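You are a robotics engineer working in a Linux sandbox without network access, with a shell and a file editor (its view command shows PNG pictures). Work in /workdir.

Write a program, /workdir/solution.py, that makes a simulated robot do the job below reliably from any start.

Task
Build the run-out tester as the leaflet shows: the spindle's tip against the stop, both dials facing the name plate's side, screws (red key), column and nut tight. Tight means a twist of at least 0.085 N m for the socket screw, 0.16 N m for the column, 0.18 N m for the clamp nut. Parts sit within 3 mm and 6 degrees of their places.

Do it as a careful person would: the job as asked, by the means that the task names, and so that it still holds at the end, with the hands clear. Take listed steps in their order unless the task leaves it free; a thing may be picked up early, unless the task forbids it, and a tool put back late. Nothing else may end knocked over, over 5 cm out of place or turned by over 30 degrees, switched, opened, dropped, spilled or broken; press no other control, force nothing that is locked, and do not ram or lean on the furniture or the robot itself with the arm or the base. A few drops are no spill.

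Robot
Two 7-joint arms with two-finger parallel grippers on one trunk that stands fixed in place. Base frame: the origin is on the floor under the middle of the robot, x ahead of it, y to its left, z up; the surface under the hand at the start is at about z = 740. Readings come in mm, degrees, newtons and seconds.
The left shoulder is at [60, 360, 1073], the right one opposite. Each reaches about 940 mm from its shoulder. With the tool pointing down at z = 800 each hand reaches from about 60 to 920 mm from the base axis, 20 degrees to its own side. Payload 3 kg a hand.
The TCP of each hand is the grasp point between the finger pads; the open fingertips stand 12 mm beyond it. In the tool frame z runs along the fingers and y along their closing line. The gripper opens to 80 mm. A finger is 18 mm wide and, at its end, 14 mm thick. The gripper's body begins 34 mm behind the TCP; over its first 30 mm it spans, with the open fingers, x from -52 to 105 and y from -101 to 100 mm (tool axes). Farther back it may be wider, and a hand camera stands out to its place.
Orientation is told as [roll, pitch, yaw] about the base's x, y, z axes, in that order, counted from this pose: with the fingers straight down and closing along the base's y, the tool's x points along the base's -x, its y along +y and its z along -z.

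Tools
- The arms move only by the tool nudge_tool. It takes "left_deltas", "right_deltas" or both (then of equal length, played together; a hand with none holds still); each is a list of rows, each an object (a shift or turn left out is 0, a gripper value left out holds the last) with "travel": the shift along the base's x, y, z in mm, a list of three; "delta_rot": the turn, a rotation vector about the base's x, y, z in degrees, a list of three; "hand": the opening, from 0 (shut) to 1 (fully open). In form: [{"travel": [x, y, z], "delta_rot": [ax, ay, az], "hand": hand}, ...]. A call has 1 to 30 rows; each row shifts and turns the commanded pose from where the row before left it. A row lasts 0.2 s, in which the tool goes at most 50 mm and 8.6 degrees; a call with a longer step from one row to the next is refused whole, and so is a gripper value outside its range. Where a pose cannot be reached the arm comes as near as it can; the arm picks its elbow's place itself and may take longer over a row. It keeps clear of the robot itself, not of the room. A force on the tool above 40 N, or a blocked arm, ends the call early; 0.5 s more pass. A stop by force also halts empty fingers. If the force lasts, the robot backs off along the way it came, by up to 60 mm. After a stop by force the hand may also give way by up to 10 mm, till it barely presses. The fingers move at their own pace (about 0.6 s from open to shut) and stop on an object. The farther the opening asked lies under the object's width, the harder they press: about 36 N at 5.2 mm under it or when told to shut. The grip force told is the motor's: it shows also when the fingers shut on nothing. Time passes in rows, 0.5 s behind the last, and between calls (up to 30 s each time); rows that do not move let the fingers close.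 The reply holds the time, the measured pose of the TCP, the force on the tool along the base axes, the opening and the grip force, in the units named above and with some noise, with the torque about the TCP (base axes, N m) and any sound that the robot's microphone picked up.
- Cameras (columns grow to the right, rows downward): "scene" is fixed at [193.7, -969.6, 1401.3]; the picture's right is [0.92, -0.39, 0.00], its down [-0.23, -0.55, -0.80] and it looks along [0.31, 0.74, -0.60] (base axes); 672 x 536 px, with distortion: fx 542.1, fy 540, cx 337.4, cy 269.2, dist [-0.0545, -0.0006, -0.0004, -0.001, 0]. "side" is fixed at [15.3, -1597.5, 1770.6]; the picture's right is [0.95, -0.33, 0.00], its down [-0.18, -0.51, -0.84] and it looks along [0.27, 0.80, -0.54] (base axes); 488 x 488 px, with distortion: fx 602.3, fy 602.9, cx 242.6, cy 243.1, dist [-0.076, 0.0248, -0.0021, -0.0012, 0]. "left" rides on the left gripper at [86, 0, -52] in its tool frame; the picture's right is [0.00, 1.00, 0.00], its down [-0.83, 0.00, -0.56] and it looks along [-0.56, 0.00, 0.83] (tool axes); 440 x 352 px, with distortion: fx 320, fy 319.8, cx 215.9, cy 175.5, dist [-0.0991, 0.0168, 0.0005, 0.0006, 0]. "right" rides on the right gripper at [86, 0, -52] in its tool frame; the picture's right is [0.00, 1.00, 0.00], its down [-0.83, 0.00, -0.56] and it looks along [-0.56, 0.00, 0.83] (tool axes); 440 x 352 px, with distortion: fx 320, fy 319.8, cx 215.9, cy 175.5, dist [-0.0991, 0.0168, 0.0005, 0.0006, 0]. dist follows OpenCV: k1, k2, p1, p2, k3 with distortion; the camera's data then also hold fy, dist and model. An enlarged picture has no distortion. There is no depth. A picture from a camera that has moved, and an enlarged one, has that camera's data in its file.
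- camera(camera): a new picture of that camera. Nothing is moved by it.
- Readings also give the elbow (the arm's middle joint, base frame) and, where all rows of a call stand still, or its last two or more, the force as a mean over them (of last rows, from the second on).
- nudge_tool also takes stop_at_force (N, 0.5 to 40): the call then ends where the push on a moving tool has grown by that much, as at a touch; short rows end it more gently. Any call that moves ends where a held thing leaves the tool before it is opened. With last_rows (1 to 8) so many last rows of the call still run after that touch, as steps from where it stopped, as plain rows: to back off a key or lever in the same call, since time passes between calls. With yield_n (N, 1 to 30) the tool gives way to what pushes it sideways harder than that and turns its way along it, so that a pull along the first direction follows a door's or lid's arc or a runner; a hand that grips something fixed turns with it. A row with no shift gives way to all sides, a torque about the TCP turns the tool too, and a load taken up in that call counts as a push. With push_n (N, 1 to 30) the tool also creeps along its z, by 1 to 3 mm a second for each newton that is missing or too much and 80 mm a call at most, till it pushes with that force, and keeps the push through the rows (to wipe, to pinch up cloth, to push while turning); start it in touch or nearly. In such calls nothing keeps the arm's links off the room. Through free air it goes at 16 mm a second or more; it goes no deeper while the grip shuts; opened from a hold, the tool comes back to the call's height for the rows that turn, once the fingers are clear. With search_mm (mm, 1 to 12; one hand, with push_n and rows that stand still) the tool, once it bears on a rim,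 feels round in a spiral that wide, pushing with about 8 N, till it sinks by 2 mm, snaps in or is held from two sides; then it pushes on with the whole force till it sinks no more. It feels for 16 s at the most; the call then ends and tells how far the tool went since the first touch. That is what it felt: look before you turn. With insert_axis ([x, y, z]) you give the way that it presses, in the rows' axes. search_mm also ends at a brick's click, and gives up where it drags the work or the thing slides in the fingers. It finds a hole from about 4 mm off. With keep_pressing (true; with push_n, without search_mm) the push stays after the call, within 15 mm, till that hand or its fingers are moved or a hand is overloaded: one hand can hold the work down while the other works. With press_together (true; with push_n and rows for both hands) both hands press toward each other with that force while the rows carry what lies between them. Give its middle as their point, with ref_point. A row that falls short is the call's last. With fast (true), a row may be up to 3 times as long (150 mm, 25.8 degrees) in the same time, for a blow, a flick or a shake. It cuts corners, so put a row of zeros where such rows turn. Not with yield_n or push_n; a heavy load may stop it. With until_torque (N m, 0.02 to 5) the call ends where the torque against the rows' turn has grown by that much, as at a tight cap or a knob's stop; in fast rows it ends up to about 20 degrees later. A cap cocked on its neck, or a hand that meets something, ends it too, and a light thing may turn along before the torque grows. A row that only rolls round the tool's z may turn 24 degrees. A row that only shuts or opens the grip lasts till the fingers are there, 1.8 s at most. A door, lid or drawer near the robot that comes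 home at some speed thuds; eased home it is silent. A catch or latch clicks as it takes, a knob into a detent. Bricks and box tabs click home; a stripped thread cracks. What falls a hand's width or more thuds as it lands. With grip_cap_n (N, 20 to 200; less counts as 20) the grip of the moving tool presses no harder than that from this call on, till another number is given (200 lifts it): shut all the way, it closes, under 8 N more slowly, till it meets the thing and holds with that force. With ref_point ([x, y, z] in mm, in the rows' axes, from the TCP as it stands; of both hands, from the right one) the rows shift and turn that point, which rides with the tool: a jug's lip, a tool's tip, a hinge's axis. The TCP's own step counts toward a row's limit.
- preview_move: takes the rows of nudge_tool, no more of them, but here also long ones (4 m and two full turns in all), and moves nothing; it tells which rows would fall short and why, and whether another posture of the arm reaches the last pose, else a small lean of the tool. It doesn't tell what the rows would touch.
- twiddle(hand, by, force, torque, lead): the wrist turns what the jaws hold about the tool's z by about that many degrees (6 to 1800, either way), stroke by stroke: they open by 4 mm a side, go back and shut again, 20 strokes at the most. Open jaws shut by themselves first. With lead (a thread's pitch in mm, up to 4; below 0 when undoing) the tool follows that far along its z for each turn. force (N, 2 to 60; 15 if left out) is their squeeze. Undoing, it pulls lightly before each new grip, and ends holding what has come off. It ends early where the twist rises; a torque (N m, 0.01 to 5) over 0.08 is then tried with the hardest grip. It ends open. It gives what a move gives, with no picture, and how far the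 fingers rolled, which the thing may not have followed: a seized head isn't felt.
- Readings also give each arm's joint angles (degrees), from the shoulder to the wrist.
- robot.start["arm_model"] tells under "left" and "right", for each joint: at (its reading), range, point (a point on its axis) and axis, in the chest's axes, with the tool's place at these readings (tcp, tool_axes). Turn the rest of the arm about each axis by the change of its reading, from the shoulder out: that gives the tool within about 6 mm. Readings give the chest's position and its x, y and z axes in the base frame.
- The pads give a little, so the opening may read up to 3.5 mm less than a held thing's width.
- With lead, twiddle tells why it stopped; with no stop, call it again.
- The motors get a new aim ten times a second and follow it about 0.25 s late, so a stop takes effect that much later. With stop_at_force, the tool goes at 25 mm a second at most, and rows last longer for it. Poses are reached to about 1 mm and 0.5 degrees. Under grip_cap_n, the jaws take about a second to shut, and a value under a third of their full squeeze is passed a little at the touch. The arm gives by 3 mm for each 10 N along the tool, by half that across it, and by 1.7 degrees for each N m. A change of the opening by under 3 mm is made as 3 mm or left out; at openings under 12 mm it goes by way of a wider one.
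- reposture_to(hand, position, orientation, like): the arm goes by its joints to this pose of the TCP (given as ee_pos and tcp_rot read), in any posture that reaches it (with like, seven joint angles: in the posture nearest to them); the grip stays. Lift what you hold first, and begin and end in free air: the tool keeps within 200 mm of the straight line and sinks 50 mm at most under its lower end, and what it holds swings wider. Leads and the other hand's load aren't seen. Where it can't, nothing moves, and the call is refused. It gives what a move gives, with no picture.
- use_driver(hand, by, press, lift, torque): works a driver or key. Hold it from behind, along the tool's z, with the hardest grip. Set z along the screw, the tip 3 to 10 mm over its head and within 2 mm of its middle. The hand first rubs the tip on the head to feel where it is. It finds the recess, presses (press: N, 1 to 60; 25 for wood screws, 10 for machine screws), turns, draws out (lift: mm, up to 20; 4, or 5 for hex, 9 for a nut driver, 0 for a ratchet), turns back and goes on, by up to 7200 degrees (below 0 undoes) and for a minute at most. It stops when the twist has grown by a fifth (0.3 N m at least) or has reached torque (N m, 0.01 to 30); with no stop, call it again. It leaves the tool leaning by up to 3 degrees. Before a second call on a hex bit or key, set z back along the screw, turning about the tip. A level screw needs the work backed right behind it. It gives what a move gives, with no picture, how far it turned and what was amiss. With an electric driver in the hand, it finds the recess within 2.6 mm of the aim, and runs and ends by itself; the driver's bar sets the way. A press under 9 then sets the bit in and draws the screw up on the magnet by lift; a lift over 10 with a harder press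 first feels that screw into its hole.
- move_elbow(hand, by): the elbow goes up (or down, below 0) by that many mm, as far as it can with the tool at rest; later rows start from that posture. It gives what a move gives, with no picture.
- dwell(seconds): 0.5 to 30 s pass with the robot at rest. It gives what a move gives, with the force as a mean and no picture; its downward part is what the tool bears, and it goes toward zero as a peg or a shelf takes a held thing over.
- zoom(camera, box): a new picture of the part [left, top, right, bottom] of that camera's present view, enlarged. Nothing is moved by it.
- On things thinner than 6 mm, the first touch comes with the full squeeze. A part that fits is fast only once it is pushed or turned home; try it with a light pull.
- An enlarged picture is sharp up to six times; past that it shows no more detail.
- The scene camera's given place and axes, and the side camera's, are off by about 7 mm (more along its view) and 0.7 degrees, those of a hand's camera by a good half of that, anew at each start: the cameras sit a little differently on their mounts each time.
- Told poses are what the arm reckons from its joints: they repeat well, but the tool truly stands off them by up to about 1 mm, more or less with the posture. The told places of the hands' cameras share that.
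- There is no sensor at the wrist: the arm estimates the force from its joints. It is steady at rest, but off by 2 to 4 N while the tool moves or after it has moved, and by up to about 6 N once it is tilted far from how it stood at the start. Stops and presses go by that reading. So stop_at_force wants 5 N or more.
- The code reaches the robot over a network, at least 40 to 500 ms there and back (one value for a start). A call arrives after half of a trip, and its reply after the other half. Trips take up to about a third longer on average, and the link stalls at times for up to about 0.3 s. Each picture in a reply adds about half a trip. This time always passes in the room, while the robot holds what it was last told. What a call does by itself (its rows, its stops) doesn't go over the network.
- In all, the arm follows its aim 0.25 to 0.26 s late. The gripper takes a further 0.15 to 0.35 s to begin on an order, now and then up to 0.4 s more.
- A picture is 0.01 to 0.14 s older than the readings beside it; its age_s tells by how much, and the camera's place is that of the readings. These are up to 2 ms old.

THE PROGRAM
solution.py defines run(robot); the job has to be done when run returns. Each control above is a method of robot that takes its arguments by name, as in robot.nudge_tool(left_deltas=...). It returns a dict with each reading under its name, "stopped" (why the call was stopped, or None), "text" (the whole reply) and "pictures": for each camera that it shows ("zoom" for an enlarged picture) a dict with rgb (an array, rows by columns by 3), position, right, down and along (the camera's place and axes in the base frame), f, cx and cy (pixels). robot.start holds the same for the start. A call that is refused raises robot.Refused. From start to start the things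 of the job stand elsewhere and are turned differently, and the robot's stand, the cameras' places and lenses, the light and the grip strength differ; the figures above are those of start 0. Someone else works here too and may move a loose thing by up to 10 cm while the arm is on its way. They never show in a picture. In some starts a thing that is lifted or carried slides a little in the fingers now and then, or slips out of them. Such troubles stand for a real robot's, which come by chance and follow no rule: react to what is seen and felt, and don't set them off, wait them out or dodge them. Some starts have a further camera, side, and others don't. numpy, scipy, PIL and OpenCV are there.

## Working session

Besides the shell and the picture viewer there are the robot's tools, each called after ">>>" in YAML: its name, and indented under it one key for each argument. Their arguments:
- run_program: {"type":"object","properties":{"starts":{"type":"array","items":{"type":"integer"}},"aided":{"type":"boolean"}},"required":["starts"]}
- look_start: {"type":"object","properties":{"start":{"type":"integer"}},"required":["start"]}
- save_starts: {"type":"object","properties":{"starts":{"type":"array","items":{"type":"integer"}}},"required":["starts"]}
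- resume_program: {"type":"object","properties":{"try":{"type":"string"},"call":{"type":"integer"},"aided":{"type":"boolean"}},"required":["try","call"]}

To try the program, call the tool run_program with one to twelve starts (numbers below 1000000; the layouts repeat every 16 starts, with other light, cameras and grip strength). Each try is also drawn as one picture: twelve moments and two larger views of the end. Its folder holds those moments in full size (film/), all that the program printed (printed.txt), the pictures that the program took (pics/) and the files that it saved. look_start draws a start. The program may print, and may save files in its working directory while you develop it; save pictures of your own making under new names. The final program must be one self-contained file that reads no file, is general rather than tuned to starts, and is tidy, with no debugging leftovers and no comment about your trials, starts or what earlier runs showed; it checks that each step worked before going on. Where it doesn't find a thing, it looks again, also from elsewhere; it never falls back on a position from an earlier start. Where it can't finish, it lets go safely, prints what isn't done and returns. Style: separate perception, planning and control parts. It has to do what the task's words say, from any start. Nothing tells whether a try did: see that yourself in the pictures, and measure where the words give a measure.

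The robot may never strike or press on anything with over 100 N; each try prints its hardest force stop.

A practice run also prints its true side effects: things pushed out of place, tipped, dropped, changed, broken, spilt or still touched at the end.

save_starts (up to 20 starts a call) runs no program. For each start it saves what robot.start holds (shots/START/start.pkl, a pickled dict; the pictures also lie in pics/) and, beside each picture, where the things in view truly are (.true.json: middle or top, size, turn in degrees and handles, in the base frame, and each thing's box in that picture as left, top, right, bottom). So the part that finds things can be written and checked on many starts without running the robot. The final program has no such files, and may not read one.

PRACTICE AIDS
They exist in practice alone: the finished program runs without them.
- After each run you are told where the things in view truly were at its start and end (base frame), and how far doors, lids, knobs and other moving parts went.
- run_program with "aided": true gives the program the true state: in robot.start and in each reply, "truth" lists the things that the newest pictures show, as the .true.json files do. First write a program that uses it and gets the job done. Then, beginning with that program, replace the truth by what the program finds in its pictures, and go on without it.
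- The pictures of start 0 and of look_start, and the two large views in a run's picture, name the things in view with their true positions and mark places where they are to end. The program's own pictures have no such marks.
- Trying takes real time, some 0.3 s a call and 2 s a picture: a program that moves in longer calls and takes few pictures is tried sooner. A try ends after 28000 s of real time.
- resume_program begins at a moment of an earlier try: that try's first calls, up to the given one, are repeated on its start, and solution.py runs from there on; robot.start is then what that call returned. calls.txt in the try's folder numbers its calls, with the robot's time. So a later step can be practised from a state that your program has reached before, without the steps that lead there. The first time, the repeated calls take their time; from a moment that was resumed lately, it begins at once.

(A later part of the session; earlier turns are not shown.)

```bash
cd /workdir && cat src/75_motion.py src/80_looking.py
```

```text
# ======================================================================================
# Control: moves through the room
# ======================================================================================

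BERTH = 14.0        # the room that a travelling hand keeps round itself


def raised(T, level):
    return shifted(T, max(0.0, level - T[2, 3]) * Z)


class Mover:
    """Takes the hands from pose to pose without touching anything."""

    def __init__(self, rig, world):
        self.rig, self.world = rig, world

    def room(self, arm, *but):
        """The room that everything but its own load leaves an arm."""
        other = self.rig.other(arm)
        things = [thing for thing in self.world.things(arm.load, *but) if thing.kind.colour != SOFT]
        return Room(things + [other.hand], other.chain.links(other.joints))

    @staticmethod
    def clearance(room, arm, T, opening):
        free = room.around(hand_shape(opening), T, BERTH)
        return min(free, room.around(arm.load.shape, T @ arm.hold, BERTH)) if arm.load else free

    def routes(self, arm, room, goal, opening, then):
        """Clear paths to a goal, the lowest first, each with the strain of the posture that it ends in."""
        ends = [(T[:3, 3], min(self.clearance(room, arm, T, opening), BERTH)) for T in (arm.aim, goal)]

        def clear(T):
            needed = min([BERTH] + [free - 1 + 0.1 * np.linalg.norm(T[:3, 3] - end) for end, free in ends])
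            return self.clearance(room, arm, T, opening) >= needed

        lowest = min(arm.aim[2, 3], goal[2, 3])
        for level in [None] + [level for level in range(860, 1140, 45) if level > lowest + 10]:
            stops = [arm.aim, goal] if level is None else [arm.aim, raised(arm.aim, level), raised(goal, level), goal]
            for long_way in (False, True):
                legs = [(a, b, long_way and i == len(stops) // 2 - 1) for i, (a, b) in enumerate(zip(stops, stops[1:]))]
                legs = [leg for leg in legs if leg[2] or max(gap(*leg[:2])) > 1e-3] or legs[:1]
                if all(clear(T) for leg in legs for T in glide(*leg, step=16)):
                    path = [T for leg in legs for T in glide(*leg) + [leg[1]]]
                    postures = arm.chain.trace(arm.joints, path + [T for end in then for T in glide(goal, end)])
                    if postures and all(room.around_links(arm.chain.links(q)) > 0 for q in postures[::-2]):
                        yield path, arm.chain.strain(postures[-1])

    def travel(self, arm, goal, opening=None, then=(), like=None):
        """Goes to a pose, in a posture from which the poses then are in reach, and that is as easy as like."""
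        room, widest = self.room(arm), max(arm.width, opening or 0)
        like = room.posture(arm.chain, goal) if like is None else like
        if like is None:
            raise Failure("a pose is out of reach")
        if opening is not None and opening < arm.width - 20 and self.clearance(room, arm, goal, widest) < BERTH:
            self.rig.grip(arm, opening)
            widest = opening
        for slack in (0.8, np.inf):
            for path, strain in itertools.islice(self.routes(arm, room, goal, widest, then), 3):
                if strain < arm.chain.strain(like) + slack and self.rig.allows(arm, path):
                    return self.follow(arm, path, opening)
            if slack < np.inf:
                self.reposture(arm, goal, like)
        raise Failure("no clear way was found")

    def follow(self, arm, path, opening=None):
        reply = self.rig.play(arm, path, opening)
        if reply["stopped"] or gap(arm.T, path[-1])[0] > 6:
            raise Failure(f"the {arm.side} arm did not arrive ({reply['stopped']})")

    def reposture(self, arm, goal, like):
        """Swings the arm, high over the bench, into a posture from which it comes to the goal as like."""
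        high = lambda T: pose((min(T[0, 3], 500), T[1, 3], max(T[2, 3], 1030)), T[:3, :3])
        postures = arm.chain.trace(like, glide(goal, high(goal)))
        path = next((path for path, _ in self.routes(arm, self.room(arm), high(arm.aim), arm.width, ())), None)
        if postures and path and self.rig.allows(arm, path):
            self.follow(arm, path)
            angles = Rotation.from_matrix(goal[:3, :3] @ DOWN).as_euler("xyz", degrees=True)
            with contextlib.suppress(Failure):
                self.rig.work("reposture_to", arm, position=high(goal)[:3, 3].tolist(), orientation=angles.tolist(),
                              like=postures[-1].tolist())

    def slide(self, arm, goal, step=15.0, force=None):
        """Goes straight to a pose, step mm a row, or till it meets that force; tells whether it got there."""
        options = {"stop_at_force": force} if force else {}
        return not self.rig.play(arm, glide(arm.aim, goal, step=step), **options)["stopped"]

    def settle(self, arm, goal):
        """Comes closer to a pose than the joints' friction allows, by dying sways about it."""
        sways = [shifted(goal, size * np.array([1, 1, 0])) for size in (1.6, -1.3, 1.0, -0.7, 0.4, 0)]
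        self.rig.play(arm, glide(arm.aim, goal, step=15) + sways)

    def rise(self, arm):
        """Lifts the hand straight up till it and its load are clear of everything."""
        room = self.room(arm)
        heights = [z for z in range(20, 160, 10) if self.clearance(room, arm, shifted(arm.aim, z * Z), arm.width) > 10]
        return self.slide(arm, shifted(arm.aim, (heights[0] if heights else 60) * Z), 12.0)

    def park(self, arm):
        """Takes an arm out of the other's way."""
        place = np.array([400, 500 * arm.sign, 1080])
        if np.linalg.norm(arm.T[:3, 3] - place) > 40:
            yaw = swing_and_yaw(arm.T[:3, :3])[1]
            goals = [pose(place, tool_rotation(yaw * share)) for share in (1, 0.7, 0.4, 0)]
            easy = [goal for goal in goals if any(arm.chain.strain(arm.chain.postures(goal)[:1]) < 0.2)]
            self.travel(arm, (easy + goals[-1:])[0])
# ======================================================================================
# Perception on the move: where the hands look from, and what they look for
# ======================================================================================

SURE = 0.45     # the least rating at which a part counts as seen from close by
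HELD = 0.4      # the least edge score at which a part is taken to be in the hand as expected


def camera_pose(point, distance, yaw, pitch):
    """The tool pose at which its camera looks at a point; at pitch 34 it looks straight down."""
    R = tool_rotation(yaw, pitch)
    return pose(point - R @ apply(CAMERA_IN_TOOL, distance * Z), R)


def ball(centre, radius):
    return centre + radius * directions(24)


class Eyes:
    """Keeps the world up to date by the hands' cameras."""

    def __init__(self, rig, world, mover):
        self.rig, self.world, self.mover = rig, world, mover

    def view(self, arm, points=None):
        """A picture by an arm's camera; with points, enlarged to hold just them."""
        if points is None:
            picture = self.rig.call("camera", camera=arm.side)["pictures"][arm.side]
        else:
            lens = self.rig.robot.start["pictures"][arm.side]
            size = np.array(np.shape(lens["rgb"])[1::-1])
            q = apply(inverse(arm.T @ CAMERA_IN_TOOL @ arm.camera.mount), points)
            pixels = np.clip(q[:, :2] / np.maximum(q[:, 2:], 20) * lens["f"] + (lens["cx"], lens["cy"]), 0, size)
            half = size / 2 * np.clip(((np.ptp(pixels, axis=0) + 10) / size).max(), 1 / 6, 1)
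            middle = np.clip((pixels.min(0) + pixels.max(0)) / 2, half, size - half)
            box = np.rint([*(middle - half), *(middle + half)]).astype(int).tolist()
            picture = self.rig.call("zoom", camera=arm.side, box=box)["pictures"]["zoom"]
        return View(picture, arm.camera, [each.hand for each in self.rig.arms])

    def arm_for(self, point):
        """The arm that is to look at a point: an empty one on that side. The other gets out of its way."""
        arm = min(self.rig.arms, key=lambda each: 1000 * bool(each.load) + abs(point[1] - 300 * each.sign)
                  + 0.25 * np.linalg.norm(each.T[:3, 3] - point))
        if np.linalg.norm(self.rig.other(arm).T[:2, 3] - point[:2]) < 430:
            self.mover.park(self.rig.other(arm))
        return arm

    def go_and_see(self, arm, points, distance, earlier=(), but=(), pitches=(0, 17)):
        """Takes the camera to where it sees most of some points, and from another side than the earlier views."""
        centre, room, options = points.mean(0), self.mover.room(arm), []
        things = [thing for thing in self.world.things(*but) if np.linalg.norm(thing.centre - centre) < thing.shape.radius + 200]
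        for yaw, pitch, far in itertools.product(range(0, 360, 30), pitches, (1, 1.3)):
            T = camera_pose(centre, far * distance, yaw, pitch)
            eye = apply(T, CAMERA_IN_TOOL[:3, 3])
            hidden = np.any([thing.shape.hides(apply(inverse(thing.T), points), apply(inverse(thing.T), eye), 1.0)
                             for thing in things], axis=0)
            novelty = min([angle_between(eye - centre, view.eye - centre) for view in earlier] + [50])
            options.append((3 * np.mean(hidden) - novelty / 25 + gap(arm.T, T)[1] / 220 + 2 * far, T))
        tried = []
        for cost, T in sorted(options, key=lambda option: option[0]):
            if len(tried) < 6 and self.mover.clearance(room, arm, T, arm.width) >= BERTH:
                q = room.posture(arm.chain, T)
                tried += [] if q is None else [(cost + arm.chain.strain(q), T)]
        for _, T in sorted(tried, key=lambda option: option[0]):
            with contextlib.suppress(Failure):
                return self.mover.travel(arm, T)
        raise Failure("a place cannot be looked at")

    def views_of(self, arm, points, distance, count, enlarged=False, but=()):
        views = []
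        for _ in range(count):
            self.go_and_see(arm, points, distance, views, but)
            views.append(self.view(arm, points if enlarged else None))
        return views

    def overview(self, arm, point, distance, pitch=34):
        """A wide picture of a point, as nearly from above, or at that pitch, as the arm's reach allows."""
        goals = [camera_pose(np.array(point, float), distance, 0, pitch - less) for less in (0, 10, 20, 30)]
        easy = [T for T in goals if any(arm.chain.strain(arm.chain.postures(T)[:1]) < 1)]
        self.mover.travel(arm, (easy + goals[-1:])[0])
        return self.view(arm)

    # ---- the first look round

    def survey(self):
        """Finds the boards, the base and the things behind them, and learns how the cameras sit."""
        world, arms = self.world, self.rig.arms
        views = [self.overview(arm, (520, 290 * arm.sign, TABLE_Z), 520) for arm in arms]
        for view in views:
            view.camera.balance(view.rgb)
        views += [self.overview(arm, (770, 300 * arm.sign, TABLE_Z), 600, pitch=2) for arm in arms]
        self.find_boards(views)
        self.find_scenery(views)
        self.find_base(views)
        close = []
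        for board in world.boards:
            arm = self.arm_for(board.centre)
            close.append([self.overview(arm, board.T[:3, 3], 420)])
            for _ in range(2):
                self.go_and_see(arm, apply(board.T, rectangle((-80, 80), (-80, 80), 60)), 380, close[-1], pitches=(6,))
                close[-1].append(self.view(arm))
        for arm in arms[::1 if arm is arms[0] else -1]:
            self.mover.park(self.rig.other(arm))
            views += self.views_of(arm, apply(world.base.T, rectangle((-80, 80), (-60, 60), 1)), 260, 3)
        self.calibrate(views + close[0] + close[1])
        for board in world.boards:
            missing = [part for part in world.parts if HOME[part.kind] is board.kind]
            near = lambda points: world.on_bench(points) & (board.shape.distance(apply(inverse(board.T), points)) < 110)
            self.find(missing, min(close, key=lambda three: np.linalg.norm(three[0].eye - board.centre)), near)

    def find_boards(self, views):
        for x in (400, 640, None):
            boards = []
            for _ in range(2):
                boards += filter(None, [find_fixture(VEE_BOARD, views, BOARD_Z, np.arange(0, 180, 2.5), boards)])
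            if len(boards) == 2:
                self.world.boards = boards
                return
            if x:
                views += [self.overview(arm, (x, 260 * arm.sign, TABLE_Z), 560) for arm in self.rig.arms]
        raise Failure("the boards with the parts were not found")

    def find_scenery(self, views):
        boards = self.world.boards
        leaflet = find_fixture(LEAFLET, views, TABLE_Z, np.arange(-125, -54, 2.5), boards)
        cloth = find_cloth(views, min(board.centre[0] for board in boards) + 60)
        self.world.scenery = list(filter(None, (leaflet, cloth)))

    def find_base(self, views):
        between = np.mean([board.T[:3, 3] for board in self.world.boards], axis=0)
        for shift in ((0, 0, 0), (80, 0, 0), (-80, 0, 0), (0, 150, 0), (0, -150, 0)):
            views.append(self.overview(self.arm_for(between + shift), between + shift, 480))
            base = find_fixture(BASE, views[-1:], BASE_Z, np.arange(0, 180, 3), self.world.boards)
            if base and base.score > 1.3 and views[-1].inside(views[-1].project(base.T[:3, 3]), 70):
                self.world.base.T = base.T
                return
        raise Failure("the base was not found")

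    def calibrate(self, views):
        """Fits the base, the boards and the cameras' mounts to all views together."""
        world = self.world
        for reaches in ((10, 7, 5, 4, 3), (4, 3, 2, 1.5, 1.2)):
            things = [world.base] + world.boards
            priors = [lying_flat(pose((*thing.T[:2, 3], z), thing.T[:3, :3]))
                      for thing, z in zip(things, (BASE_Z, BOARD_Z, BOARD_Z))]
            fit(things, views, reaches, things, priors, [arm.camera for arm in self.rig.arms], stride=2)
            world.base.T = identify([world.base], [BASE], views)[0].T
            world.boards = identify(world.boards, [VEE_BOARD, GAUGE_BOARD], views)
        for thing in world.scenery:
            if thing.kind is LEAFLET:
                fit([thing], views, (10, 6, 4, 2), world.things(), [lying_flat(thing.T)])

    # ---- loose parts

    def evidence(self, views, *but):
        fixtures = [thing for thing in self.world.fixtures if thing.kind.colour != SOFT]
        return Evidence(views, fixtures, self.world.known(*but))

    def find(self, missing, views, allowed):
        evidence = self.evidence(views)
        evidence.find(missing, allowed, self.world.holders)
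        for part in missing:
            if part.T is not None:
                self.world.set_down(part)
        return evidence

    def confirm(self, part, point=None):
        """Looks closely at a part, or for it at a point; tells whether it is there. Its neighbours are fitted too."""
        world, kind = self.world, part.kind
        point = part.centre if point is None else point
        arm, views = self.arm_for(point), []
        target = ball(point, 0.4 * kind.shape.radius) if part.T is None else apply(part.T, some(kind.shape.spots[0], 40))
        for count in (2, 3):
            while len(views) < count:
                self.go_and_see(arm, target, 210 + 0.4 * kind.shape.radius, views, (part,))
                views.append(self.view(arm, ball(point, kind.shape.radius + 22)))
            evidence = self.evidence(views, part)
            rated = [] if part.T is None else [evidence.polish(kind, *evidence.settle(kind, part.T))]
            if not rated or rated[0][0] < SURE + 0.15:
                near = lambda points: np.linalg.norm(points - point, axis=1) < kind.shape.radius + 25
                rated += evidence.search(kind, near, most=2)
            score, T = max(rated, key=lambda entry: entry[0], default=(0, None))
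            if score > SURE + 0.1 or score < FOUND - 0.1:
                break
        if score < SURE - 0.1:
            return False
        part.T, part.score = T, score
        near = [other for other in world.loose() if other.T is not None and other is not self.rig.other(arm).load
                and np.linalg.norm(other.centre - point) < kind.shape.radius + other.shape.radius + 15]
        fit(near, views, (2, 1.2, 0.8), world.things(), [Prior(other.T, (1.5,) * 3, (3,) * 3) for other in near])
        for other in near:
            world.set_down(other)
        return True

    def locate(self, part):
        """Makes sure where a part is; if it is not where it was, searches round there and then everywhere."""
        world = self.world
        if part.T is not None and self.confirm(part):
            return
        spots = [] if part.T is None else [(np.array([*part.centre[:2], BOARD_Z]), 340)]
        part.T, looked_at = None, []
        fixtures = sorted(world.boards + [world.base], key=lambda thing: (thing.kind is not HOME[part.kind], thing.kind is not BASE))
        for thing in fixtures:
            spots += [(thing.T[:3, 3], 380)] + [(p, 270) for p in apply(thing.T, rectangle((-95, 95), (-100, 100), 0))]
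        for centre, distance in spots:
            with contextlib.suppress(Failure):
                views = self.views_of(self.arm_for(centre), centre + rectangle((-60, 60), (-60, 60), 25), distance, 3)
                self.forget_moved(views)
                missing = [part] + [other for other in world.loose() if other.T is None and other is not part]
                evidence = self.find(missing, views, world.on_bench)
                if part.T is not None and self.confirm(part):
                    return
                part.T = None
                for point in evidence.places(part.kind, world.on_bench, 3):
                    if all(np.linalg.norm(point - other) > 15 for other in looked_at):
                        looked_at.append(point)
                        if self.confirm(part, point):
                            return
        raise Failure(f"the {part.kind.name} was not found")

    def forget_moved(self, views):
        """Drops the poses of loose parts that these views would show but do not."""
        for part in self.world.loose():
            if part.T is not None and all(part is not arm.load for arm in self.rig.arms):
                evidence = self.evidence(views, part)
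                if evidence.rate(part)[1] > 1.5 and evidence.settle(part.kind, part.T, True)[0] < FOUND - 0.15:
                    part.T = None

    def sight(self, arm, part):
        """Fits a part to one more look, from where the hand is about to take it."""
        views = [self.view(arm, ball(part.centre, part.shape.radius + 10))]
        seen, others = Thing(part.kind, part.T), self.world.things(part)
        fit([seen], views, (4, 2.5, 1.5, 0.8), others, [Prior(part.T, (0.8,) * 3, (1.2,) * 3)])
        distance, angle = unlike(part.kind, seen.T, part.T)
        score, share = self.evidence(views, part).rate(seen, True)
        if share > 0.25 and (distance > 4 or angle > 8 or score < FOUND - 0.1):
            raise Failure(f"the {part.kind.name} is not where it was")
        part.T, part.score = (seen.T if share > 0.25 else part.T), score

    # ---- parts in the hand, and where they go

    def in_hand(self, arm, views):
        """Fits the part that a hand holds; it may have slid or turned between the pads."""
        part, others, axes = arm.load, self.world.things(arm.load), arm.T[:3, :3]

        def attempt(dx, dz, angle, doubt):
            thing = Thing(part.kind, arm.T @ pose((dx, 0, dz), turn(Y, angle)) @ arm.hold)
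            prior = Prior(thing.T, (0.8 * doubt, 0.4, 0.6 * doubt), (0.7, 1.5 * doubt, 0.7), axes, arm.T[:3, 3])
            fit([thing], views, (3, 2, 1.2, 0.7), others, [prior])
            return edge_score(thing, views, others)[0] - 0.01 * np.hypot(dx, dz) - 0.003 * abs(angle) - 0.02 * doubt, thing.T

        rated = [attempt(0, 0, 0, 1), attempt(0, 0, 0, 3)]
        if max(score for score, _ in rated) < HELD:
            rated += [attempt(*start, 3) for start in itertools.product((0, -5, 5), (0, 5), (0, -8, 8, -18, 18))]
        part.score, T = max(rated, key=lambda entry: entry[0])
        arm.holds(part, T)

    def base_in(self, views):
        """Fits the base to some views; tells whether it is still about where it was."""
        world = self.world
        base, others = Thing(BASE, world.base.T), world.things(world.base)
        fit([base], views, (4, 2.5, 1.5, 0.8), others, [Prior(base.T, (1.5, 1.5, 0.5), (0.15, 0.15, 0.6))])
        base.score = world.base.score = edge_score(base, views, others)[0]
        if base.score > 0.2:
            world.move_base(base.T)
        return base.score > 0.2

    def offset(self, things, views, point):
        """How far some built-in things stand off their places, near a point."""
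        seen = [Thing(thing.kind, thing.T) for thing in things]
        fit(seen, views, (2, 1.2, 0.7), self.world.things(*things) + seen,
            [Prior(thing.T, (0.6, 0.6, 0.2), (0.4,) * 3) for thing in things])
        shifts = [apply(new.T @ inverse(old.T), point) - point for new, old in zip(seen, things)]
        return np.mean(shifts, axis=0) if shifts else np.zeros(3)
```

```bash
cd /workdir && cat src/85_handling.py dev/debug.py dev/x_vee.py dev/t_plan.py dev/lib.py
```

```text
# ======================================================================================
# Control: taking parts, passing them from hand to hand, and laying them down
# ======================================================================================

AWKWARD = 9.0       # a plan that costs more is worth laying the part in the open first


class Handler:
    def __init__(self, rig, world, mover, eyes):
        self.rig, self.world, self.mover, self.eyes = rig, world, mover, eyes
        self.planner = Planner(world, rig.arms)
        self.shunned = []

    def fetch(self, part, goals, rise, coaxial=False):
        """Gets a part into a hand that can put it at one of the goals, and returns that hand's contact there."""
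        moved = []
        while len(moved) < 5:
            self.eyes.locate(part)
            others = [other for other in self.world.loose() if other.T is not None and other not in moved + [part]]
            on_top = lying_on(part, [other for other in others if other.kind is not KEY])
            if on_top:
                moved.append(on_top[0])
                self.eyes.locate(on_top[0])
                self.lay_aside(on_top[0])
                continue
            plan = self.planner.plan(part, goals, rise, coaxial, self.shunned)
            if plan is None or (plan.cost > AWKWARD and part not in moved):
                neighbours = sorted((other for other in others if other.kind is not KEY),
                                    key=lambda other: -overlap(other, part))[:2]
                nuisance = next((each for each in ([part] + neighbours * (plan is None)) if moved.count(each) < 2
                                 and self.lay_aside(each)), None)
                if nuisance:
                    moved.append(nuisance)
                    continue
            if plan is None:
                break
            self.pick(part, plan.take)
            if plan.give:
                self.hand_over(part, plan)
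            return plan.put
        raise Failure(f"no grasp of the {part.kind.name} was found")

    def lay_aside(self, part):
        """Moves a part into the open; tells whether there was a way to."""
        plan = self.planner.aside(part, self.shunned)
        if plan:
            self.pick(part, plan.take)
            self.lay_down(plan.put)
        return plan is not None

    def pick(self, part, contact):
        arm = contact.arm
        self.mover.park(self.rig.other(arm))
        self.mover.travel(arm, backed(contact.T, STAND_OFF), contact.opening, [contact.T], contact.posture)
        before = part.T
        self.eyes.sight(arm, part)
        self.world.set_down(part)
        self.close_in(part, contact, shifted(contact.T, (part.T @ inverse(before) @ contact.T - contact.T)[:3, 3]))
        self.mover.rise(arm)
        self.check_hold(arm)

    def close_in(self, part, contact, T):
        """Goes straight in to the tool pose T and shuts the jaws on the part."""
        arm, width = contact.arm, contact.grasp.width
        self.mover.slide(arm, backed(T, 22))
        self.mover.slide(arm, shifted(T, (arm.aim[:3, 3] - arm.T[:3, 3]) * (1, 1, 0)), 4.0, 10.0)
        if gap(arm.T, T)[0] < 3:
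            self.rig.grip(arm, 0)
            if (2 if contact.grasp.rough else width - 3.8) < arm.width < width + 2.5:
                missed = apply(inverse(arm.T), T[:3, 3]) * (1, 0, 1)
                arm.pinch = width
                return arm.holds(part, arm.T @ pose(missed) @ inverse(contact.grasp.T))
            self.rig.grip(arm, contact.opening)
        self.shunned.append((arm, contact.T))
        self.mover.slide(arm, backed(arm.aim, STAND_OFF))
        raise Failure(f"the {part.kind.name} was missed")

    def check_hold(self, arm):
        if arm.width < min(arm.pinch - 4.5, 0.5 * arm.pinch) or arm.width < 1.5:
            raise Failure(f"the {arm.load.kind.name} has slipped out")

    def hand_over(self, part, plan):
        giver, taker = plan.give.arm, plan.receive.arm
        self.mover.travel(giver, plan.give.T, like=plan.give.posture)
        self.check_hold(giver)
        self.eyes.in_hand(giver, [self.eyes.view(giver, ball(part.centre, part.shape.radius + 6))])
        target = lambda: part.T @ inverse(plan.give.part_pose) @ plan.receive.T
        if self.mover.room(taker, part).around(hand_shape(plan.receive.opening), target(), 2) < 0.5:
            raise Failure(f"the {part.kind.name} has slid in the fingers")
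        self.mover.travel(taker, backed(target(), STAND_OFF), plan.receive.opening, [target()], plan.receive.posture)
        self.eyes.sight(taker, part)
        giver.holds(part, part.T)
        self.close_in(part, plan.receive, target())
        self.let_go(giver, plan.give.opening)
        self.check_hold(taker)
        self.mover.park(giver)

    def let_go(self, arm, opening):
        self.rig.grip(arm, opening)
        arm.holds(None)
        self.mover.slide(arm, backed(arm.aim, 15), 5.0)
        self.mover.slide(arm, backed(arm.aim, STAND_OFF - 15))

    def lay_down(self, contact):
        arm = contact.arm
        self.mover.travel(arm, shifted(contact.T, 30 * Z), then=[contact.T], like=contact.posture)
        self.mover.slide(arm, shifted(contact.T, 12 * Z))
        self.mover.slide(arm, shifted(contact.T, -0.5 * Z), 2.0, 6.0)
        self.let_go(arm, contact.opening)
# ---- development only
import pickle, time, traceback, resource
_KINDS={k.name:k for k in PARTS+(BASE,VEE_BOARD,GAUGE_BOARD,LEAFLET)}
_LOG=open('log.txt','w'); _N=[0]; _T=[0.0]; _VIEWS=[]
def log(*a):
    print(f'[{_N[0]} t{_T[0]:.0f} c{time.process_time():.0f}]',*a,file=_LOG,flush=True)
def _fmt(T): return f'{T[:3,3].round(1).tolist()} z{T[:3,2].round(2).tolist()} yaw{heading(T[:3,0]):.0f}'
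_call=Rig.call
def _logged_call(self,tool,**k):
    try: r=_call(self,tool,**k)
    except Failure as f:
        _N[0]+=1; log('REFUSED',f); raise
    _N[0]+=1; _T[0]=r.get('t',_T[0])
    txt=' | '.join(l for l in r['text'].split('\n') if l and not l.startswith(('left_','right_','chest','t:')))
    opts={a:b for a,b in k.items() if not a.endswith('deltas')}
    if tool in('camera','zoom') or 'every row is in reach' in txt: return r
    side=k.get('hand') or ('left' if 'left_deltas' in k else 'right'); a=self.arms[side=='right']
    if r.get('stopped') or opts or tool!='nudge_tool' or len(txt)>120 or np.linalg.norm(a.force)>7:
        log('   ',tool,side[0],len(k.get(side+'_deltas',[])),opts,'F',a.force.round(1).tolist(),'w',a.width,'z',a.T[2,3].round(1),'::',txt[:330])
    return r
Rig.call=_logged_call
def _things(w): return [(t.kind.name if t.kind.colour!=SOFT else t.shape.corners,t.T) for t in w.fixtures+w.parts]
_view=Eyes.view
def _logged_view(self,arm,points=None):
    v=_view(self,arm,points)
    pic=dict(rgb=cv2.imencode('.png',v.rgb)[1],position=v.told[:3,3],right=v.told[:3,0],down=v.told[:3,1],along=v.told[:3,2],f=v.f[0],fy=v.f[1],cx=v.c[0],cy=v.c[1],dist=v.dist)
    with open('views.pkl','ab') as f: pickle.dump(dict(n=_N[0],pic=pic,side=arm.side,mount=arm.camera.mount,bench=arm.camera.bench,hands=[(a.width,a.T) for a in self.rig.arms],things=_things(self.world),nb=len(self.world.boards)),f)
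    return v
Eyes.view=_logged_view
def _wrap(cls,name,after=None,before=None):
    f=getattr(cls,name)
    def g(self,*a,**k):
        if before: before(self,*a,**k)
        try: r=f(self,*a,**k)
        except Failure as e:
            log('  !',name,e); raise
        if after: after(self,r,*a,**k)
        return r
    setattr(cls,name,g)
_wrap(Eyes,'confirm',lambda s,r,part,point=None: log('confirm',part.kind.name,r,f'{part.score:.2f}',None if point is None else point.round(),part.T is not None and _fmt(pose(part.centre,part.T[:3,:3]))))
_wrap(Eyes,'find_base',lambda s,r,v: log('base',_fmt(s.world.base.T),[(t.kind.name,round(float(t.score),2),t.T[:2,3].round().tolist(),round(heading(t.T[:3,0]))) for t in s.world.boards+s.world.scenery]))
_wrap(Eyes,'survey',lambda s,r: log('survey',_fmt(s.world.base.T),[(p.kind.name[:6],round(float(p.score),2)) for p in s.world.parts],'MB',resource.getrusage(0).ru_maxrss//1000))
_wrap(Mover,'travel'); _wrap(Mover,'reposture',before=lambda s,arm,goal,like: log('reposture',arm.side,arm.joints.round(),like.round()))
def save_state(rig,world,tag,**extra):
    log('STATE',tag)
    idx=lambda p: None if p is None else world.parts.index(p)
    pickle.dump(dict(n=_N[0],start=dict(rig.robot.start),things=_things(world),built=[idx(p) for p in world.built],
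        arms=[(a.camera.mount,a.camera.bench,idx(a.load),a.hold,a.aim,a.pinch) for a in rig.arms],extra=extra),open(f'state_{_N[0]}.pkl','wb'))
def _thing(k,T): return Thing(_KINDS[k] if isinstance(k,str) else Kind('rag',Shape(8,SOFT).solid(k),SOFT),T)
def load_world(d):
    th=[_thing(*t) for t in d['things']]; w=World(); n=len(w.parts); nb=d.get('nb',2)
    w.base,w.boards,w.scenery,w.parts=th[0],th[1:1+nb],th[1+nb:-n],th[-n:]; w.built=[w.parts[i] for i in d.get('built',[])]
    return w
def load_state(robot,path):
    d=pickle.load(open(path,'rb')); now=robot.start; _N[0]=d['n']
    class Proxy:
        start={**d['start'],**{k:v for k,v in now.items() if k not in('pictures','arm_model')}}
        def __getattr__(s,n): return getattr(robot,n)
    rig=Rig(Proxy()); w=load_world(d)
    for a,(m,b,l,h,aim,a.pinch) in zip(rig.arms,d['arms']):
        a.camera.mount,a.camera.bench,a.load,a.hold,a.aim=m,b,None if l is None else w.parts[l],h,aim
    return rig,w,d['extra']
def _c(c): return f"{c.arm.side[0]} w{c.grasp.width:.0f} o{c.opening:.0f} lean{angle_between(c.T[:3,2],-Z):.0f} c{c.cost:.1f} G{c.grasp.T[:3,3].round().tolist()}"
def _pl(pl): return 'None' if pl is None else f'{pl.cost:.1f} {_c(pl.take)} | {_c(pl.put)}'+(f' | HO lean{angle_between(pl.give.T[:3,2],-Z):.0f} {pl.give.T[:3,3].round()}' if pl.give else '')
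_wrap(Planner,'plan',lambda s,r,part,*a,**k: log('plan',part.kind.name,_pl(r)))
_wrap(Planner,'aside',lambda s,r,part,*a,**k: log('aside',part.kind.name,_pl(r)))
_B={}
_wrap(Eyes,'sight',lambda s,r,arm,part: log('sight',f'{part.score:.2f}',arm.T[:3,:3].T.dot(part.centre-apply(_B['T'],part.shape.centre)).round(1),np.round(unlike(part.kind,part.T,_B['T'])[1],1)),lambda s,arm,part:_B.update(T=part.T))
_wrap(Eyes,'in_hand',lambda s,r,arm,v: log('in_hand',f'{arm.load.score:.2f}',apply(arm.hold@inverse(_B['h']),0*Z).round(1),rotvec(arm.hold[:3,:3]@_B['h'][:3,:3].T).round(1)),lambda s,arm,v:_B.update(h=arm.hold))
_wrap(Eyes,'base_in',lambda s,r,v: log('base_in',f'{s.world.base.score:.2f}',(s.world.base.T-_B['b'])[:3,3].round(1),rotvec(s.world.base.T[:3,:3]@_B['b'][:3,:3].T).round(2)),lambda s,v:_B.update(b=s.world.base.T))
_wrap(Eyes,'offset',lambda s,r,th,v,p: th and log('offset',r.round(2)))
_wrap(Handler,'close_in',lambda s,r,part,c,T: log('gripped w',c.arm.width,'missed',apply(inverse(c.arm.T),T[:3,3]).round(1),'F',c.arm.force.round(1)))
def run(robot):
    rig,world=Rig(robot),World(); mover=Mover(rig,world); eyes=Eyes(rig,world,mover); h=Handler(rig,world,mover,eyes)
    try:
        eyes.survey(); save_state(rig,world,'surveyed')
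        for part in sorted(world.parts,key=lambda p:HOME[p.kind].name):
            try: eyes.locate(part)
            except Failure as f: log('FAIL',f)
        save_state(rig,world,'located')
        part=world.loose(VEE)[0]
        c=h.fetch(part,[world.base.T@pose((POCKET_XS[0],VEE_Y,-5))],15); arm=c.arm
        mover.travel(arm,shifted(c.T,17*Z),then=[c.T],like=c.posture)
        views=[eyes.view(arm),eyes.view(arm,np.vstack([ball(part.centre,38),ball(part.centre-17*Z,38)]))]
        b0=world.base.T; h0=arm.hold; eyes.base_in(views); eyes.in_hand(arm,views)
        log('base',world.base.score,(world.base.T-b0)[:3,3].round(2),gap(b0,world.base.T),'hold',part.score,(arm.hold-h0)[:3,3].round(2),rotvec(arm.hold[:3,:3]@h0[:3,:3].T).round(2))
        save_state(rig,world,'hover',side=arm.side)
    except Exception: log(traceback.format_exc())
    log('end MB',resource.getrusage(0).ru_maxrss//1000)
import sys,time; sys.path.insert(0,'dev'); from lib import *
S=load('70'); from sol import *
KINDS={k.name:k for k in PARTS+(BASE,VEE_BOARD,GAUGE_BOARD)}
SEATS=[(VEE,pose((x,VEE_Y,-5)),15,False) for x in POCKET_XS]+[(SCREW,pose((x,SCREW_Y,-5)),20,False) for x in POCKET_XS]+[
 (ROD,pose((*ROD_XY,-14)),24,False),(STOP,pose((*STOP_XY,-14)),24,False),(SPINDLE,pose((-66.5,VEE_Y,27.66),frame(X,Z)),20,False),
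 (COLUMN,pose((*COLUMN_XY,0)),20,True),(SLEEVE,pose((*COLUMN_XY,12)),90,False),(ARM,pose((*COLUMN_XY,62)),42,False),(WASHER,pose((*COLUMN_XY,74)),30,False),(NUT,pose((*COLUMN_XY,90)),20,True),
 (DIAL,pose((-29,VEE_Y,100)),52,False),(DIAL,pose((17,VEE_Y,100)),52,False)]
def world_of(n):
    th,mo=pickle.load(open(f'/tmp/fix{n}.pkl','rb')); th=[Thing(KINDS[k],T) for k,T in th]
    w=World(); w.base=th[0]; w.boards=th[1:3]; w.parts=th[3:]
    st=survey(n)['start']; arms=[Arm(s,st) for s in SIDES]
    return w,arms
def d(c): return f"{c.arm.side[0]} w{c.grasp.width:.0f} o{c.opening:.0f} lean{angle_between(c.T[:3,2],-Z):.0f} c{c.cost:.1f}"
if __name__=='__main__':
  for n in map(int,sys.argv[1:]):
    w,arms=world_of(n); P=Planner(w,arms); print('== layout',n)
    for kind,T,rise,co in SEATS:
        ps=[p for p in w.loose(kind) if p.T is not None]
        if not ps: print(kind.name,'missing'); continue
        part=ps[0]; t0=time.time(); on=lying_on(part,[p for p in w.loose() if p is not part and p.T is not None])
        pl=P.plan(part,same_poses(kind,w.base.T@T),rise,co)
        s=f"{kind.name:12s} tilt{angle_between(part.T[:3,2],Z):4.0f} {time.time()-t0:4.1f}s "+(f'UNDER {[o.kind.name for o in on]} ' if on else '')
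        if pl is None: print(s,'NONE',part.centre.round())
        elif pl.cost>float(__import__('os').environ.get('C',0)) or on: print(s,f'{pl.cost:.1f}',d(pl.take),'|',d(pl.put),('| HO '+d(pl.give)+' '+d(pl.receive)+str(pl.give.T[:3,3].round())) if pl.give else '',flush=True)
        part.T=w.base.T@T; w.built.append(part)
import sys, glob, pickle, json, numpy as np, cv2
def load(upto='99'):
    src=''.join(open(f).read()+'\n\n' for f in sorted(glob.glob('/workdir/src/*.py')) if f.split('/')[-1][:2]<=upto)
    open('/tmp/_sol.py','w').write(src)
    g={'__name__':'sol'}
    import types; m=types.ModuleType('sol'); sys.modules['sol']=m
    exec(compile(src,'/tmp/_sol.py','exec'),m.__dict__)
    return m
def draw(view,things,k=2,others=(),crop=None,size=300):
    import sol
    im=view.rgb; off=np.zeros(2)
    if crop is not None:
        c=view.project(crop[0]); h=crop[1]*view.scale(crop[0]); k=size/(2*h); off=c-h
        im=cv2.warpAffine(im,np.array([[k,0,-k*off[0]],[0,k,-k*off[1]]]),(size,size),flags=cv2.INTER_CUBIC)
    else: im=cv2.resize(im,None,fx=k,fy=k,interpolation=cv2.INTER_CUBIC); off=np.array([.5/k-.5]*2)
    im=im.copy()
    cols=[(255,0,0),(0,255,0),(0,255,255),(255,0,255),(255,255,0)]
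    for i,t in enumerate(things):
        if t.T is None: continue
        p,_=t.shape.outline(sol.apply(sol.inverse(t.T),view.eye)); p=sol.apply(t.T,p)
        for q in view.project(p[view.sees(p,[o for o in others if o is not t])]):
            q=(q-off)*k; cv2.circle(im,(int(q[0]*16),int(q[1]*16)),10,cols[i%5],-1,cv2.LINE_AA,4)
    return im
def grid(ims,cols,out='/tmp/m.png'):
    H=max(i.shape[0] for i in ims);W=max(i.shape[1] for i in ims)
    M=np.zeros((H*((len(ims)+cols-1)//cols),W*cols,3),np.uint8)
    for k,i in enumerate(ims): M[H*(k//cols):H*(k//cols)+i.shape[0],W*(k%cols):W*(k%cols)+i.shape[1]]=i
    cv2.imwrite(out,M[:,:,::-1])
def survey(n):
    f=glob.glob(f'/workdir/runs/00[78]_start{16+n}/log.pkl')[0]
    return pickle.load(open(f,'rb'))
def truth(n):
    out=[]
    for f in sorted(glob.glob(f'/workdir/shots/{n%16}/pics/*.true.json')):
        for t in json.load(open(f))['things']:
            if not any(t['name']==o['name'] and t['centre']==o['centre'] for o in out): out.append(t)
    return out
```

```bash
cd /workdir && for n in 32 45; do echo == $n; cut -c1-260 runs/010_start$n/log.txt; done
```

```text
== 32
[15 t13 c4] base [392.1, -115.4, 760.7] z[-0.0, 0.0, 1.0] yaw89 [('vee board', 1.63, [421.0, 157.0], 85), ('vee board', 1.19, [418.0, -412.0], 92), ('leaflet', 2.29, [677.0, -432.0], -81), ('rag', 0.0, [689.0, -32.0], 0)]
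[57 t60 c30] survey [395.9, -119.5, 761.8] z[-0.0, 0.0, 1.0] yaw89 [('gauge ', 1.2), ('key', 1.35), ('vee bl', 0.79), ('vee bl', 0.71), ('end st', 1.36), ('washer', 0.88), ('dial', 0.96), ('dial', 0.89), ('column', 0.88), ('spindl', 1.14), ('guide ', 0.88), ('
[57 t60 c30] STATE surveyed
[66 t103 c31] confirm gauge arm True 1.44 None [325.9, -364.8, 766.7] z[-0.0, -0.0, 1.0] yaw-179
[66 t103 c32]   ! confirm a place cannot be looked at
[66 t103 c32] FAIL a place cannot be looked at
[73 t120 c33] confirm dial True 0.94 None [480.6, -354.2, 759.1] z[-0.18, 0.98, 0.0] yaw10
[80 t131 c34] confirm dial True 0.84 None [414.0, -548.6, 759.1] z[-0.68, 0.74, 0.0] yaw-137
[86 t141 c35] confirm column True 0.97 None [364.2, -467.7, 761.7] z[-0.53, -0.85, -0.08] yaw-86
[92 t149 c35] confirm sleeve True 0.96 None [442.8, -301.0, 775.0] z[-0.0, -0.0, 1.0] yaw-110
[98 t158 c36] confirm clamp nut True 1.02 None [296.6, -497.7, 760.0] z[-0.0, -0.0, 1.0] yaw11
[105 t175 c36] confirm key True 1.12 None [323.3, 78.6, 806.0] z[-0.0, -0.0, 1.0] yaw-95
[111 t184 c37] confirm vee block True 0.70 None [476.8, 268.0, 767.0] z[0.0, 0.0, 1.0] yaw-102
[117 t191 c37] confirm vee block True 0.69 None [273.0, 173.3, 767.0] z[-0.0, -0.0, 1.0] yaw28
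[123 t197 c38] confirm end stop True 1.02 None [442.7, 127.8, 782.4] z[0.0, -0.0, 1.0] yaw-97
[129 t201 c38] confirm spindle True 0.88 None [530.3, 145.3, 769.0] z[-0.09, -1.0, 0.02] yaw-5
[138 t211 c40] confirm guide rod False 0.88 None [437.4, 68.0, 800.0] z[0.0, 0.0, 1.0] yaw-95
[156 t231 c44] confirm guide rod False 0.80 None [437.4, 68.4, 800.0] z[-0.0, 0.0, 1.0] yaw-95
[159 t241 c44] reposture right [  40.  -59.  -70.  160.  -60.   68. -161.] [   2.   -9.    3.  160.    1.   29. -146.]
[162 t245 c44]     reposture_to r 0 {'hand': 'right', 'position': [437.69545438731075, -331.053270732901, 1030.0], 'orientation': [0.0, 0.0, 150.0], 'like': [2.0657000858406525, -27.02685957887163, 2.292140011720885, 152.40222311451345, 1.2819813932347355, 54.
[168 t253 c45] confirm guide rod False 0.80 [ 400. -309.  758.] False
[171 t256 c45] reposture right [-14.  33.  43. 111.  -6.  46.  88.] [  16.   29.   11.  106.   -7.   46. -120.]
[174 t263 c45]     reposture_to r 0 {'hand': 'right', 'position': [500.0, -82.97538574401639, 1030.0], 'orientation': [0.0, 0.0, 150.0], 'like': [16.797683104891927, -2.1454794257006946, 15.297740114690015, 127.42891552868088, 0.6998880713980036, 54.6415970441
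[177 t265 c46] confirm guide rod False 0.80 [601. -61. 758.] False
[183 t274 c47] confirm guide rod False 0.80 [ 282. -307.  758.] False
[204 t307 c54] confirm guide rod False 0.93 None [200.9, -109.3, 780.7] z[0.5, -0.73, 0.47] yaw54
[213 t328 c54] confirm guide rod False 0.93 [291.  61. 758.] False
[219 t333 c55] confirm guide rod False 0.93 [475.  49. 758.] False
[229 t348 c57] confirm guide rod False 0.93 [356.  56. 758.] False
[244 t370 c61] confirm guide rod False 0.93 [292.  83. 758.] False
[253 t382 c63] confirm guide rod False 0.93 [219. 149. 758.] False
[271 t404 c67] confirm guide rod False 0.69 None [439.2, 68.1, 800.0] z[0.0, -0.0, 1.0] yaw-96
[272 t404 c67]     preview_move l 7 {} F [2.4, -0.6, 0.1] w 79.9 z 936.3 :: left hand would fall short: row 5, 6 (row 5: the arm would meet the other arm; short by 6.0 mm and 0.0 degrees; no clear posture reaches the last pose from here; it does with the tool 
[272 t404 c67] reposture left [ 26.  -0.   7. 142.   0.  38. -88.] [ 76.  -4.  -5. 149. -18.  47. -35.]
[275 t407 c67] REFUSED reposture_to was refused: it found no way there; nothing moved
[276 t407 c67]     preview_move l 8 {} F [0.9, -0.3, -0.3] w 79.9 z 1029.2 :: left hand would fall short: row 6, 7 (row 6: the arm would meet the other arm; short by 24.0 mm and 1.0 degrees; no clear posture reaches the last pose from here; it does with the to
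[276 t407 c67]   ! travel no clear way was found
[277 t407 c67]     preview_move l 8 {} F [0.9, -0.3, -0.3] w 79.9 z 1029.2 :: left hand would fall short: row 7 (row 7: the arm would meet the other arm; short by 41.0 mm and 5.0 degrees; no clear posture reaches the last pose from here; it does with the tool 
[278 t407 c67]     preview_move l 9 {} F [0.9, -0.3, -0.3] w 79.9 z 1029.2 :: left hand would fall short: row 6 (row 6: the arm would meet the other arm; short by 46.0 mm and 6.0 degrees; no clear posture reaches the last pose from here; it does with the tool 
[278 t407 c67] reposture left [ 32. -10.   1. 136.   0.  53. -88.] [ 73.  -2.  -4. 146.  -8.  51. -15.]
[281 t409 c67] REFUSED reposture_to was refused: it found no way there; nothing moved
[282 t409 c67]     preview_move l 8 {} F [1.0, -0.2, -0.5] w 79.9 z 1029.2 :: left hand would fall short: row 7 (row 7: the arm would meet the other arm; short by 41.0 mm and 5.0 degrees; no clear posture reaches the last pose from here; it does with the tool 
[283 t409 c67]     preview_move l 9 {} F [1.0, -0.2, -0.5] w 79.9 z 1029.2 :: left hand would fall short: row 6 (row 6: the arm would meet the other arm; short by 46.0 mm and 6.0 degrees; no clear posture reaches the last pose from here; it does with the tool 
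[283 t409 c67]   ! travel no clear way was found
[284 t409 c67]     preview_move l 8 {} F [1.0, -0.2, -0.5] w 79.9 z 1029.2 :: left hand would fall short: row 6, 7 (row 6: the arm would meet the other arm; short by 22.0 mm and 3.0 degrees; no clear posture reaches the last pose from here; it does with the to
[285 t409 c67]     preview_move l 9 {} F [1.0, -0.2, -0.5] w 79.9 z 1029.2 :: left hand would fall short: row 5, 6 (row 5: the arm would meet the other arm; short by 19.0 mm and 2.0 degrees; no clear posture reaches the last pose from here; it does with the to
[285 t409 c67] reposture left [ 32. -10.   1. 136.   0.  53. -88.] [ 81.  -6. -11. 154. -29.  39. -56.]
[288 t410 c67] REFUSED reposture_to was refused: it found no way there; nothing moved
[289 t410 c67]     preview_move l 8 {} F [0.9, -0.2, -0.5] w 79.9 z 1029.2 :: left hand would fall short: row 6, 7 (row 6: the arm would meet the other arm; short by 22.0 mm and 3.0 degrees; no clear posture reaches the last pose from here; it does with the to
[290 t410 c67]     preview_move l 9 {} F [0.9, -0.2, -0.5] w 79.9 z 1029.2 :: left hand would fall short: row 5, 6 (row 5: the arm would meet the other arm; short by 19.0 mm and 2.0 degrees; no clear posture reaches the last pose from here; it does with the to
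[290 t410 c67]   ! travel no clear way was found
[296 t416 c68] confirm guide rod True 0.62 [216.   0. 758.] [225.1, -71.8, 769.9] z[0.01, 1.0, 0.0] yaw-0
[302 t423 c69] confirm socket screw True 0.93 None [376.4, 235.4, 754.2] z[0.98, 0.17, 0.13] yaw-97
[308 t429 c69] confirm socket screw True 0.76 None [382.3, 200.2, 754.1] z[-0.98, 0.17, 0.13] yaw-63
[308 t429 c69] STATE located
[314 t434 c70] confirm vee block True 0.99 None [477.4, 267.3, 767.0] z[-0.0, -0.0, 1.0] yaw-101
[314 t434 c70] plan vee block 0.1 l w14 o26 lean0 c0.0 G[0.0, -2.0, 22.0] | l w14 o26 lean0 c0.1 G[0.0, -2.0, 22.0]
[317 t438 c70] sight 1.17 [ 0.4  0.6 -0.1] 0.4
[319 t441 c70]     nudge_tool l 6 {'stop_at_force': 10.0} F [1.1, -0.8, 0.8] w 25.8 z 772.1 :: left joints allow a turn about the tool's z of: [260.0, -160.0]
[320 t442 c70] gripped w 13.9 missed [ 0.2 -0.1  0.4] F [ 0.9 -0.7  1.9]
[325 t449 c70] base_in 0.58 [-0.1 -1.4  0.9] [ 0.48  0.14 -0.24]
[325 t449 c70] in_hand 0.59 [0.8 0.9 0. ] [ 0.4  0.2 -0.1]
[325 t449 c70] base 0.5844998081995054 [-0.12 -1.43  0.86] (1.678577418756799, 0.5571294256318431) hold 0.5860497857570063 [0.86 0.75 0.04] [ 0.38  0.2  -0.06]
[325 t449 c70] STATE hover
[325 t449 c70] end MB 464
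== 45
[17 t15 c4] base [454.4, 19.7, 761.8] z[-0.0, 0.0, 1.0] yaw166 [('vee board', 1.56, [412.0, 326.0], 84), ('vee board', 1.44, [433.0, -270.0], 86), ('leaflet', 2.1, [668.0, -359.0], -83), ('rag', 0.0, [704.0, 89.0], 0)]
[60 t85 c33] survey [457.4, 20.6, 761.3] z[0.0, 0.0, 1.0] yaw-14 [('gauge ', 1.25), ('key', 1.43), ('vee bl', 0.74), ('vee bl', 0.71), ('end st', 1.28), ('washer', 1.2), ('dial', 0.91), ('dial', 0.51), ('column', 0.47), ('spindl', 1.25), ('guide ', 0.82), ('sl
[60 t85 c33] STATE surveyed
[69 t131 c34] confirm gauge arm True 1.30 None [340.8, -206.4, 765.0] z[0.0, 0.0, 1.0] yaw176
[75 t138 c34] confirm washer True 1.37 None [445.5, -421.7, 744.0] z[0.0, -0.0, 1.0] yaw121
[81 t147 c35] confirm dial True 0.85 None [475.9, -352.5, 759.1] z[0.29, -0.96, -0.0] yaw17
[87 t155 c36] confirm dial True 0.95 None [621.7, -309.3, 749.1] z[-0.16, -0.99, 0.0] yaw171
[93 t161 c37] confirm column True 0.70 None [529.9, -481.9, 751.7] z[0.9, 0.43, -0.08] yaw107
[99 t168 c37] confirm sleeve True 0.89 None [472.1, -197.9, 775.0] z[0.0, 0.0, 1.0] yaw78
[105 t176 c38] confirm clamp nut True 1.08 None [330.7, -375.8, 760.0] z[-0.0, -0.0, 1.0] yaw-26
[111 t183 c38] confirm key True 0.78 None [319.3, 248.7, 806.0] z[-0.09, 0.01, 1.0] yaw-95
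[111 t183 c38] reposture left [  63.  -48.  -47.  164.  -39.   59. -130.] [   4.    2.   -3.  146.    0.   32. -179.]
[114 t188 c38]     reposture_to l 0 {'hand': 'left', 'position': [500.0, 353.25072884011416, 1030.0], 'orientation': [0.0, 0.0, 180.0], 'like': [3.7237387418857657, -15.55503375877564, -2.7503122424904807, 142.12790480047659, -0.9129204723714825, 53.4137700896
[120 t193 c39] confirm vee block True 1.11 None [478.6, 357.5, 767.0] z[-0.0, 0.0, 1.0] yaw167
[126 t202 c39] confirm vee block True 1.01 None [387.2, 459.2, 767.0] z[0.0, -0.0, 1.0] yaw-147
[133 t213 c40] confirm end stop True 0.92 None [434.7, 298.1, 782.4] z[-0.0, -0.0, 1.0] yaw-67
[139 t218 c40] confirm spindle True 0.66 None [523.2, 314.7, 771.0] z[-0.1, -0.99, 0.02] yaw-4
[145 t224 c41] confirm guide rod False 0.82 None [437.5, 240.5, 799.6] z[-0.19, -0.06, 0.98] yaw-103
[163 t254 c46] confirm guide rod False 0.75 None [429.5, 239.1, 800.0] z[-0.0, -0.0, 1.0] yaw-85
[169 t262 c47] confirm guide rod False 0.75 [616.  55. 758.] False
[175 t268 c48] confirm guide rod False 0.75 [600.  99. 758.] False
[181 t274 c49] confirm guide rod False 0.75 [595. 152. 758.] False
[187 t282 c49] reposture left [-64. -61.  54. 145.  44. 101.  -6.] [  73.  -20.  -59.  135.  -20.   58. -182.]
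[190 t289 c49]     reposture_to l 0 {'hand': 'left', 'position': [500.0, 261.7111403629691, 1036.475420452201], 'orientation': [0.0, 0.0, 150.0], 'like': [70.2397624845616, -24.838373350176642, -54.87591909040949, 138.7286977005195, -23.765682605515046, 58.486
[199 t300 c50] confirm guide rod True 0.63 None [428.6, 238.2, 800.0] z[-0.0, -0.0, 1.0] yaw-76
[205 t309 c51] confirm socket screw True 0.61 None [467.3, 409.6, 754.8] z[0.51, 0.84, 0.2] yaw-57
[211 t314 c52] confirm socket screw True 0.62 None [517.3, 457.6, 745.1] z[-0.97, -0.07, 0.23] yaw44
[211 t314 c52] STATE located
[217 t322 c53] confirm vee block True 0.68 None [478.4, 357.7, 767.0] z[0.0, -0.0, 1.0] yaw166
[217 t322 c53] plan vee block 0.8 l w30 o42 lean0 c0.2 G[0.0, 0.0, 27.0] | l w30 o42 lean0 c0.0 G[0.0, 0.0, 27.0]
[220 t326 c53] reposture left [ 42.  -3. -36. 152.  -4.  30.  99.] [ -24.   20.   19.  150.  -31.   13. -169.]
[223 t335 c53]     reposture_to l 0 {'hand': 'left', 'position': [475.61845876332796, 346.5641027822781, 1030.0], 'orientation': [-1.2722218725854067e-13, -2.4172215579122726e-13, 166.00330253794738], 'like': [-37.93456611817401, -25.340258650790947, 38.610830
[226 t337 c53] sight 1.28 [ 0.3  0.8 -0.7] 1.5
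[228 t340 c53]     nudge_tool l 6 {'stop_at_force': 10.0} F [0.8, 0.9, -1.0] w 42.0 z 777.4 :: left joints allow a turn about the tool's z of: [60.0, -360.0]
[229 t342 c53] gripped w 29.9 missed [-0.4  0.3 -0.1] F [-0.3  0.5 -1.3]
[230 t343 c53] reposture left [ -33.   18.   29.  150.  -31.   16. -169.] [ 54.  24.  -7. 138.  10.  18.  25.]
[230 t343 c53]   ! travel no clear way was found
[230 t343 c53] Traceback (most recent call last):
  File "solution.py", line 2368, in run
    mover.travel(arm,shifted(c.T,17*Z),then=[c.T],like=c.posture)
    ~~~~~~~~~~~~^^^^^^^^^^^^^^^^^^^^^^^^^^^^^^^^^^^^^^^^^^^^^^^^^
  File "solution.py", line 2317, in g
    try: r=f(self,*a,**k)
           ~^^^^^^^^^^^^^
  File "solution.py", line 1852, in travel
    raise Failure("no clear way was found")
<run_path>.Failure: no clear way was found

[230 t343 c53] end MB 555
```

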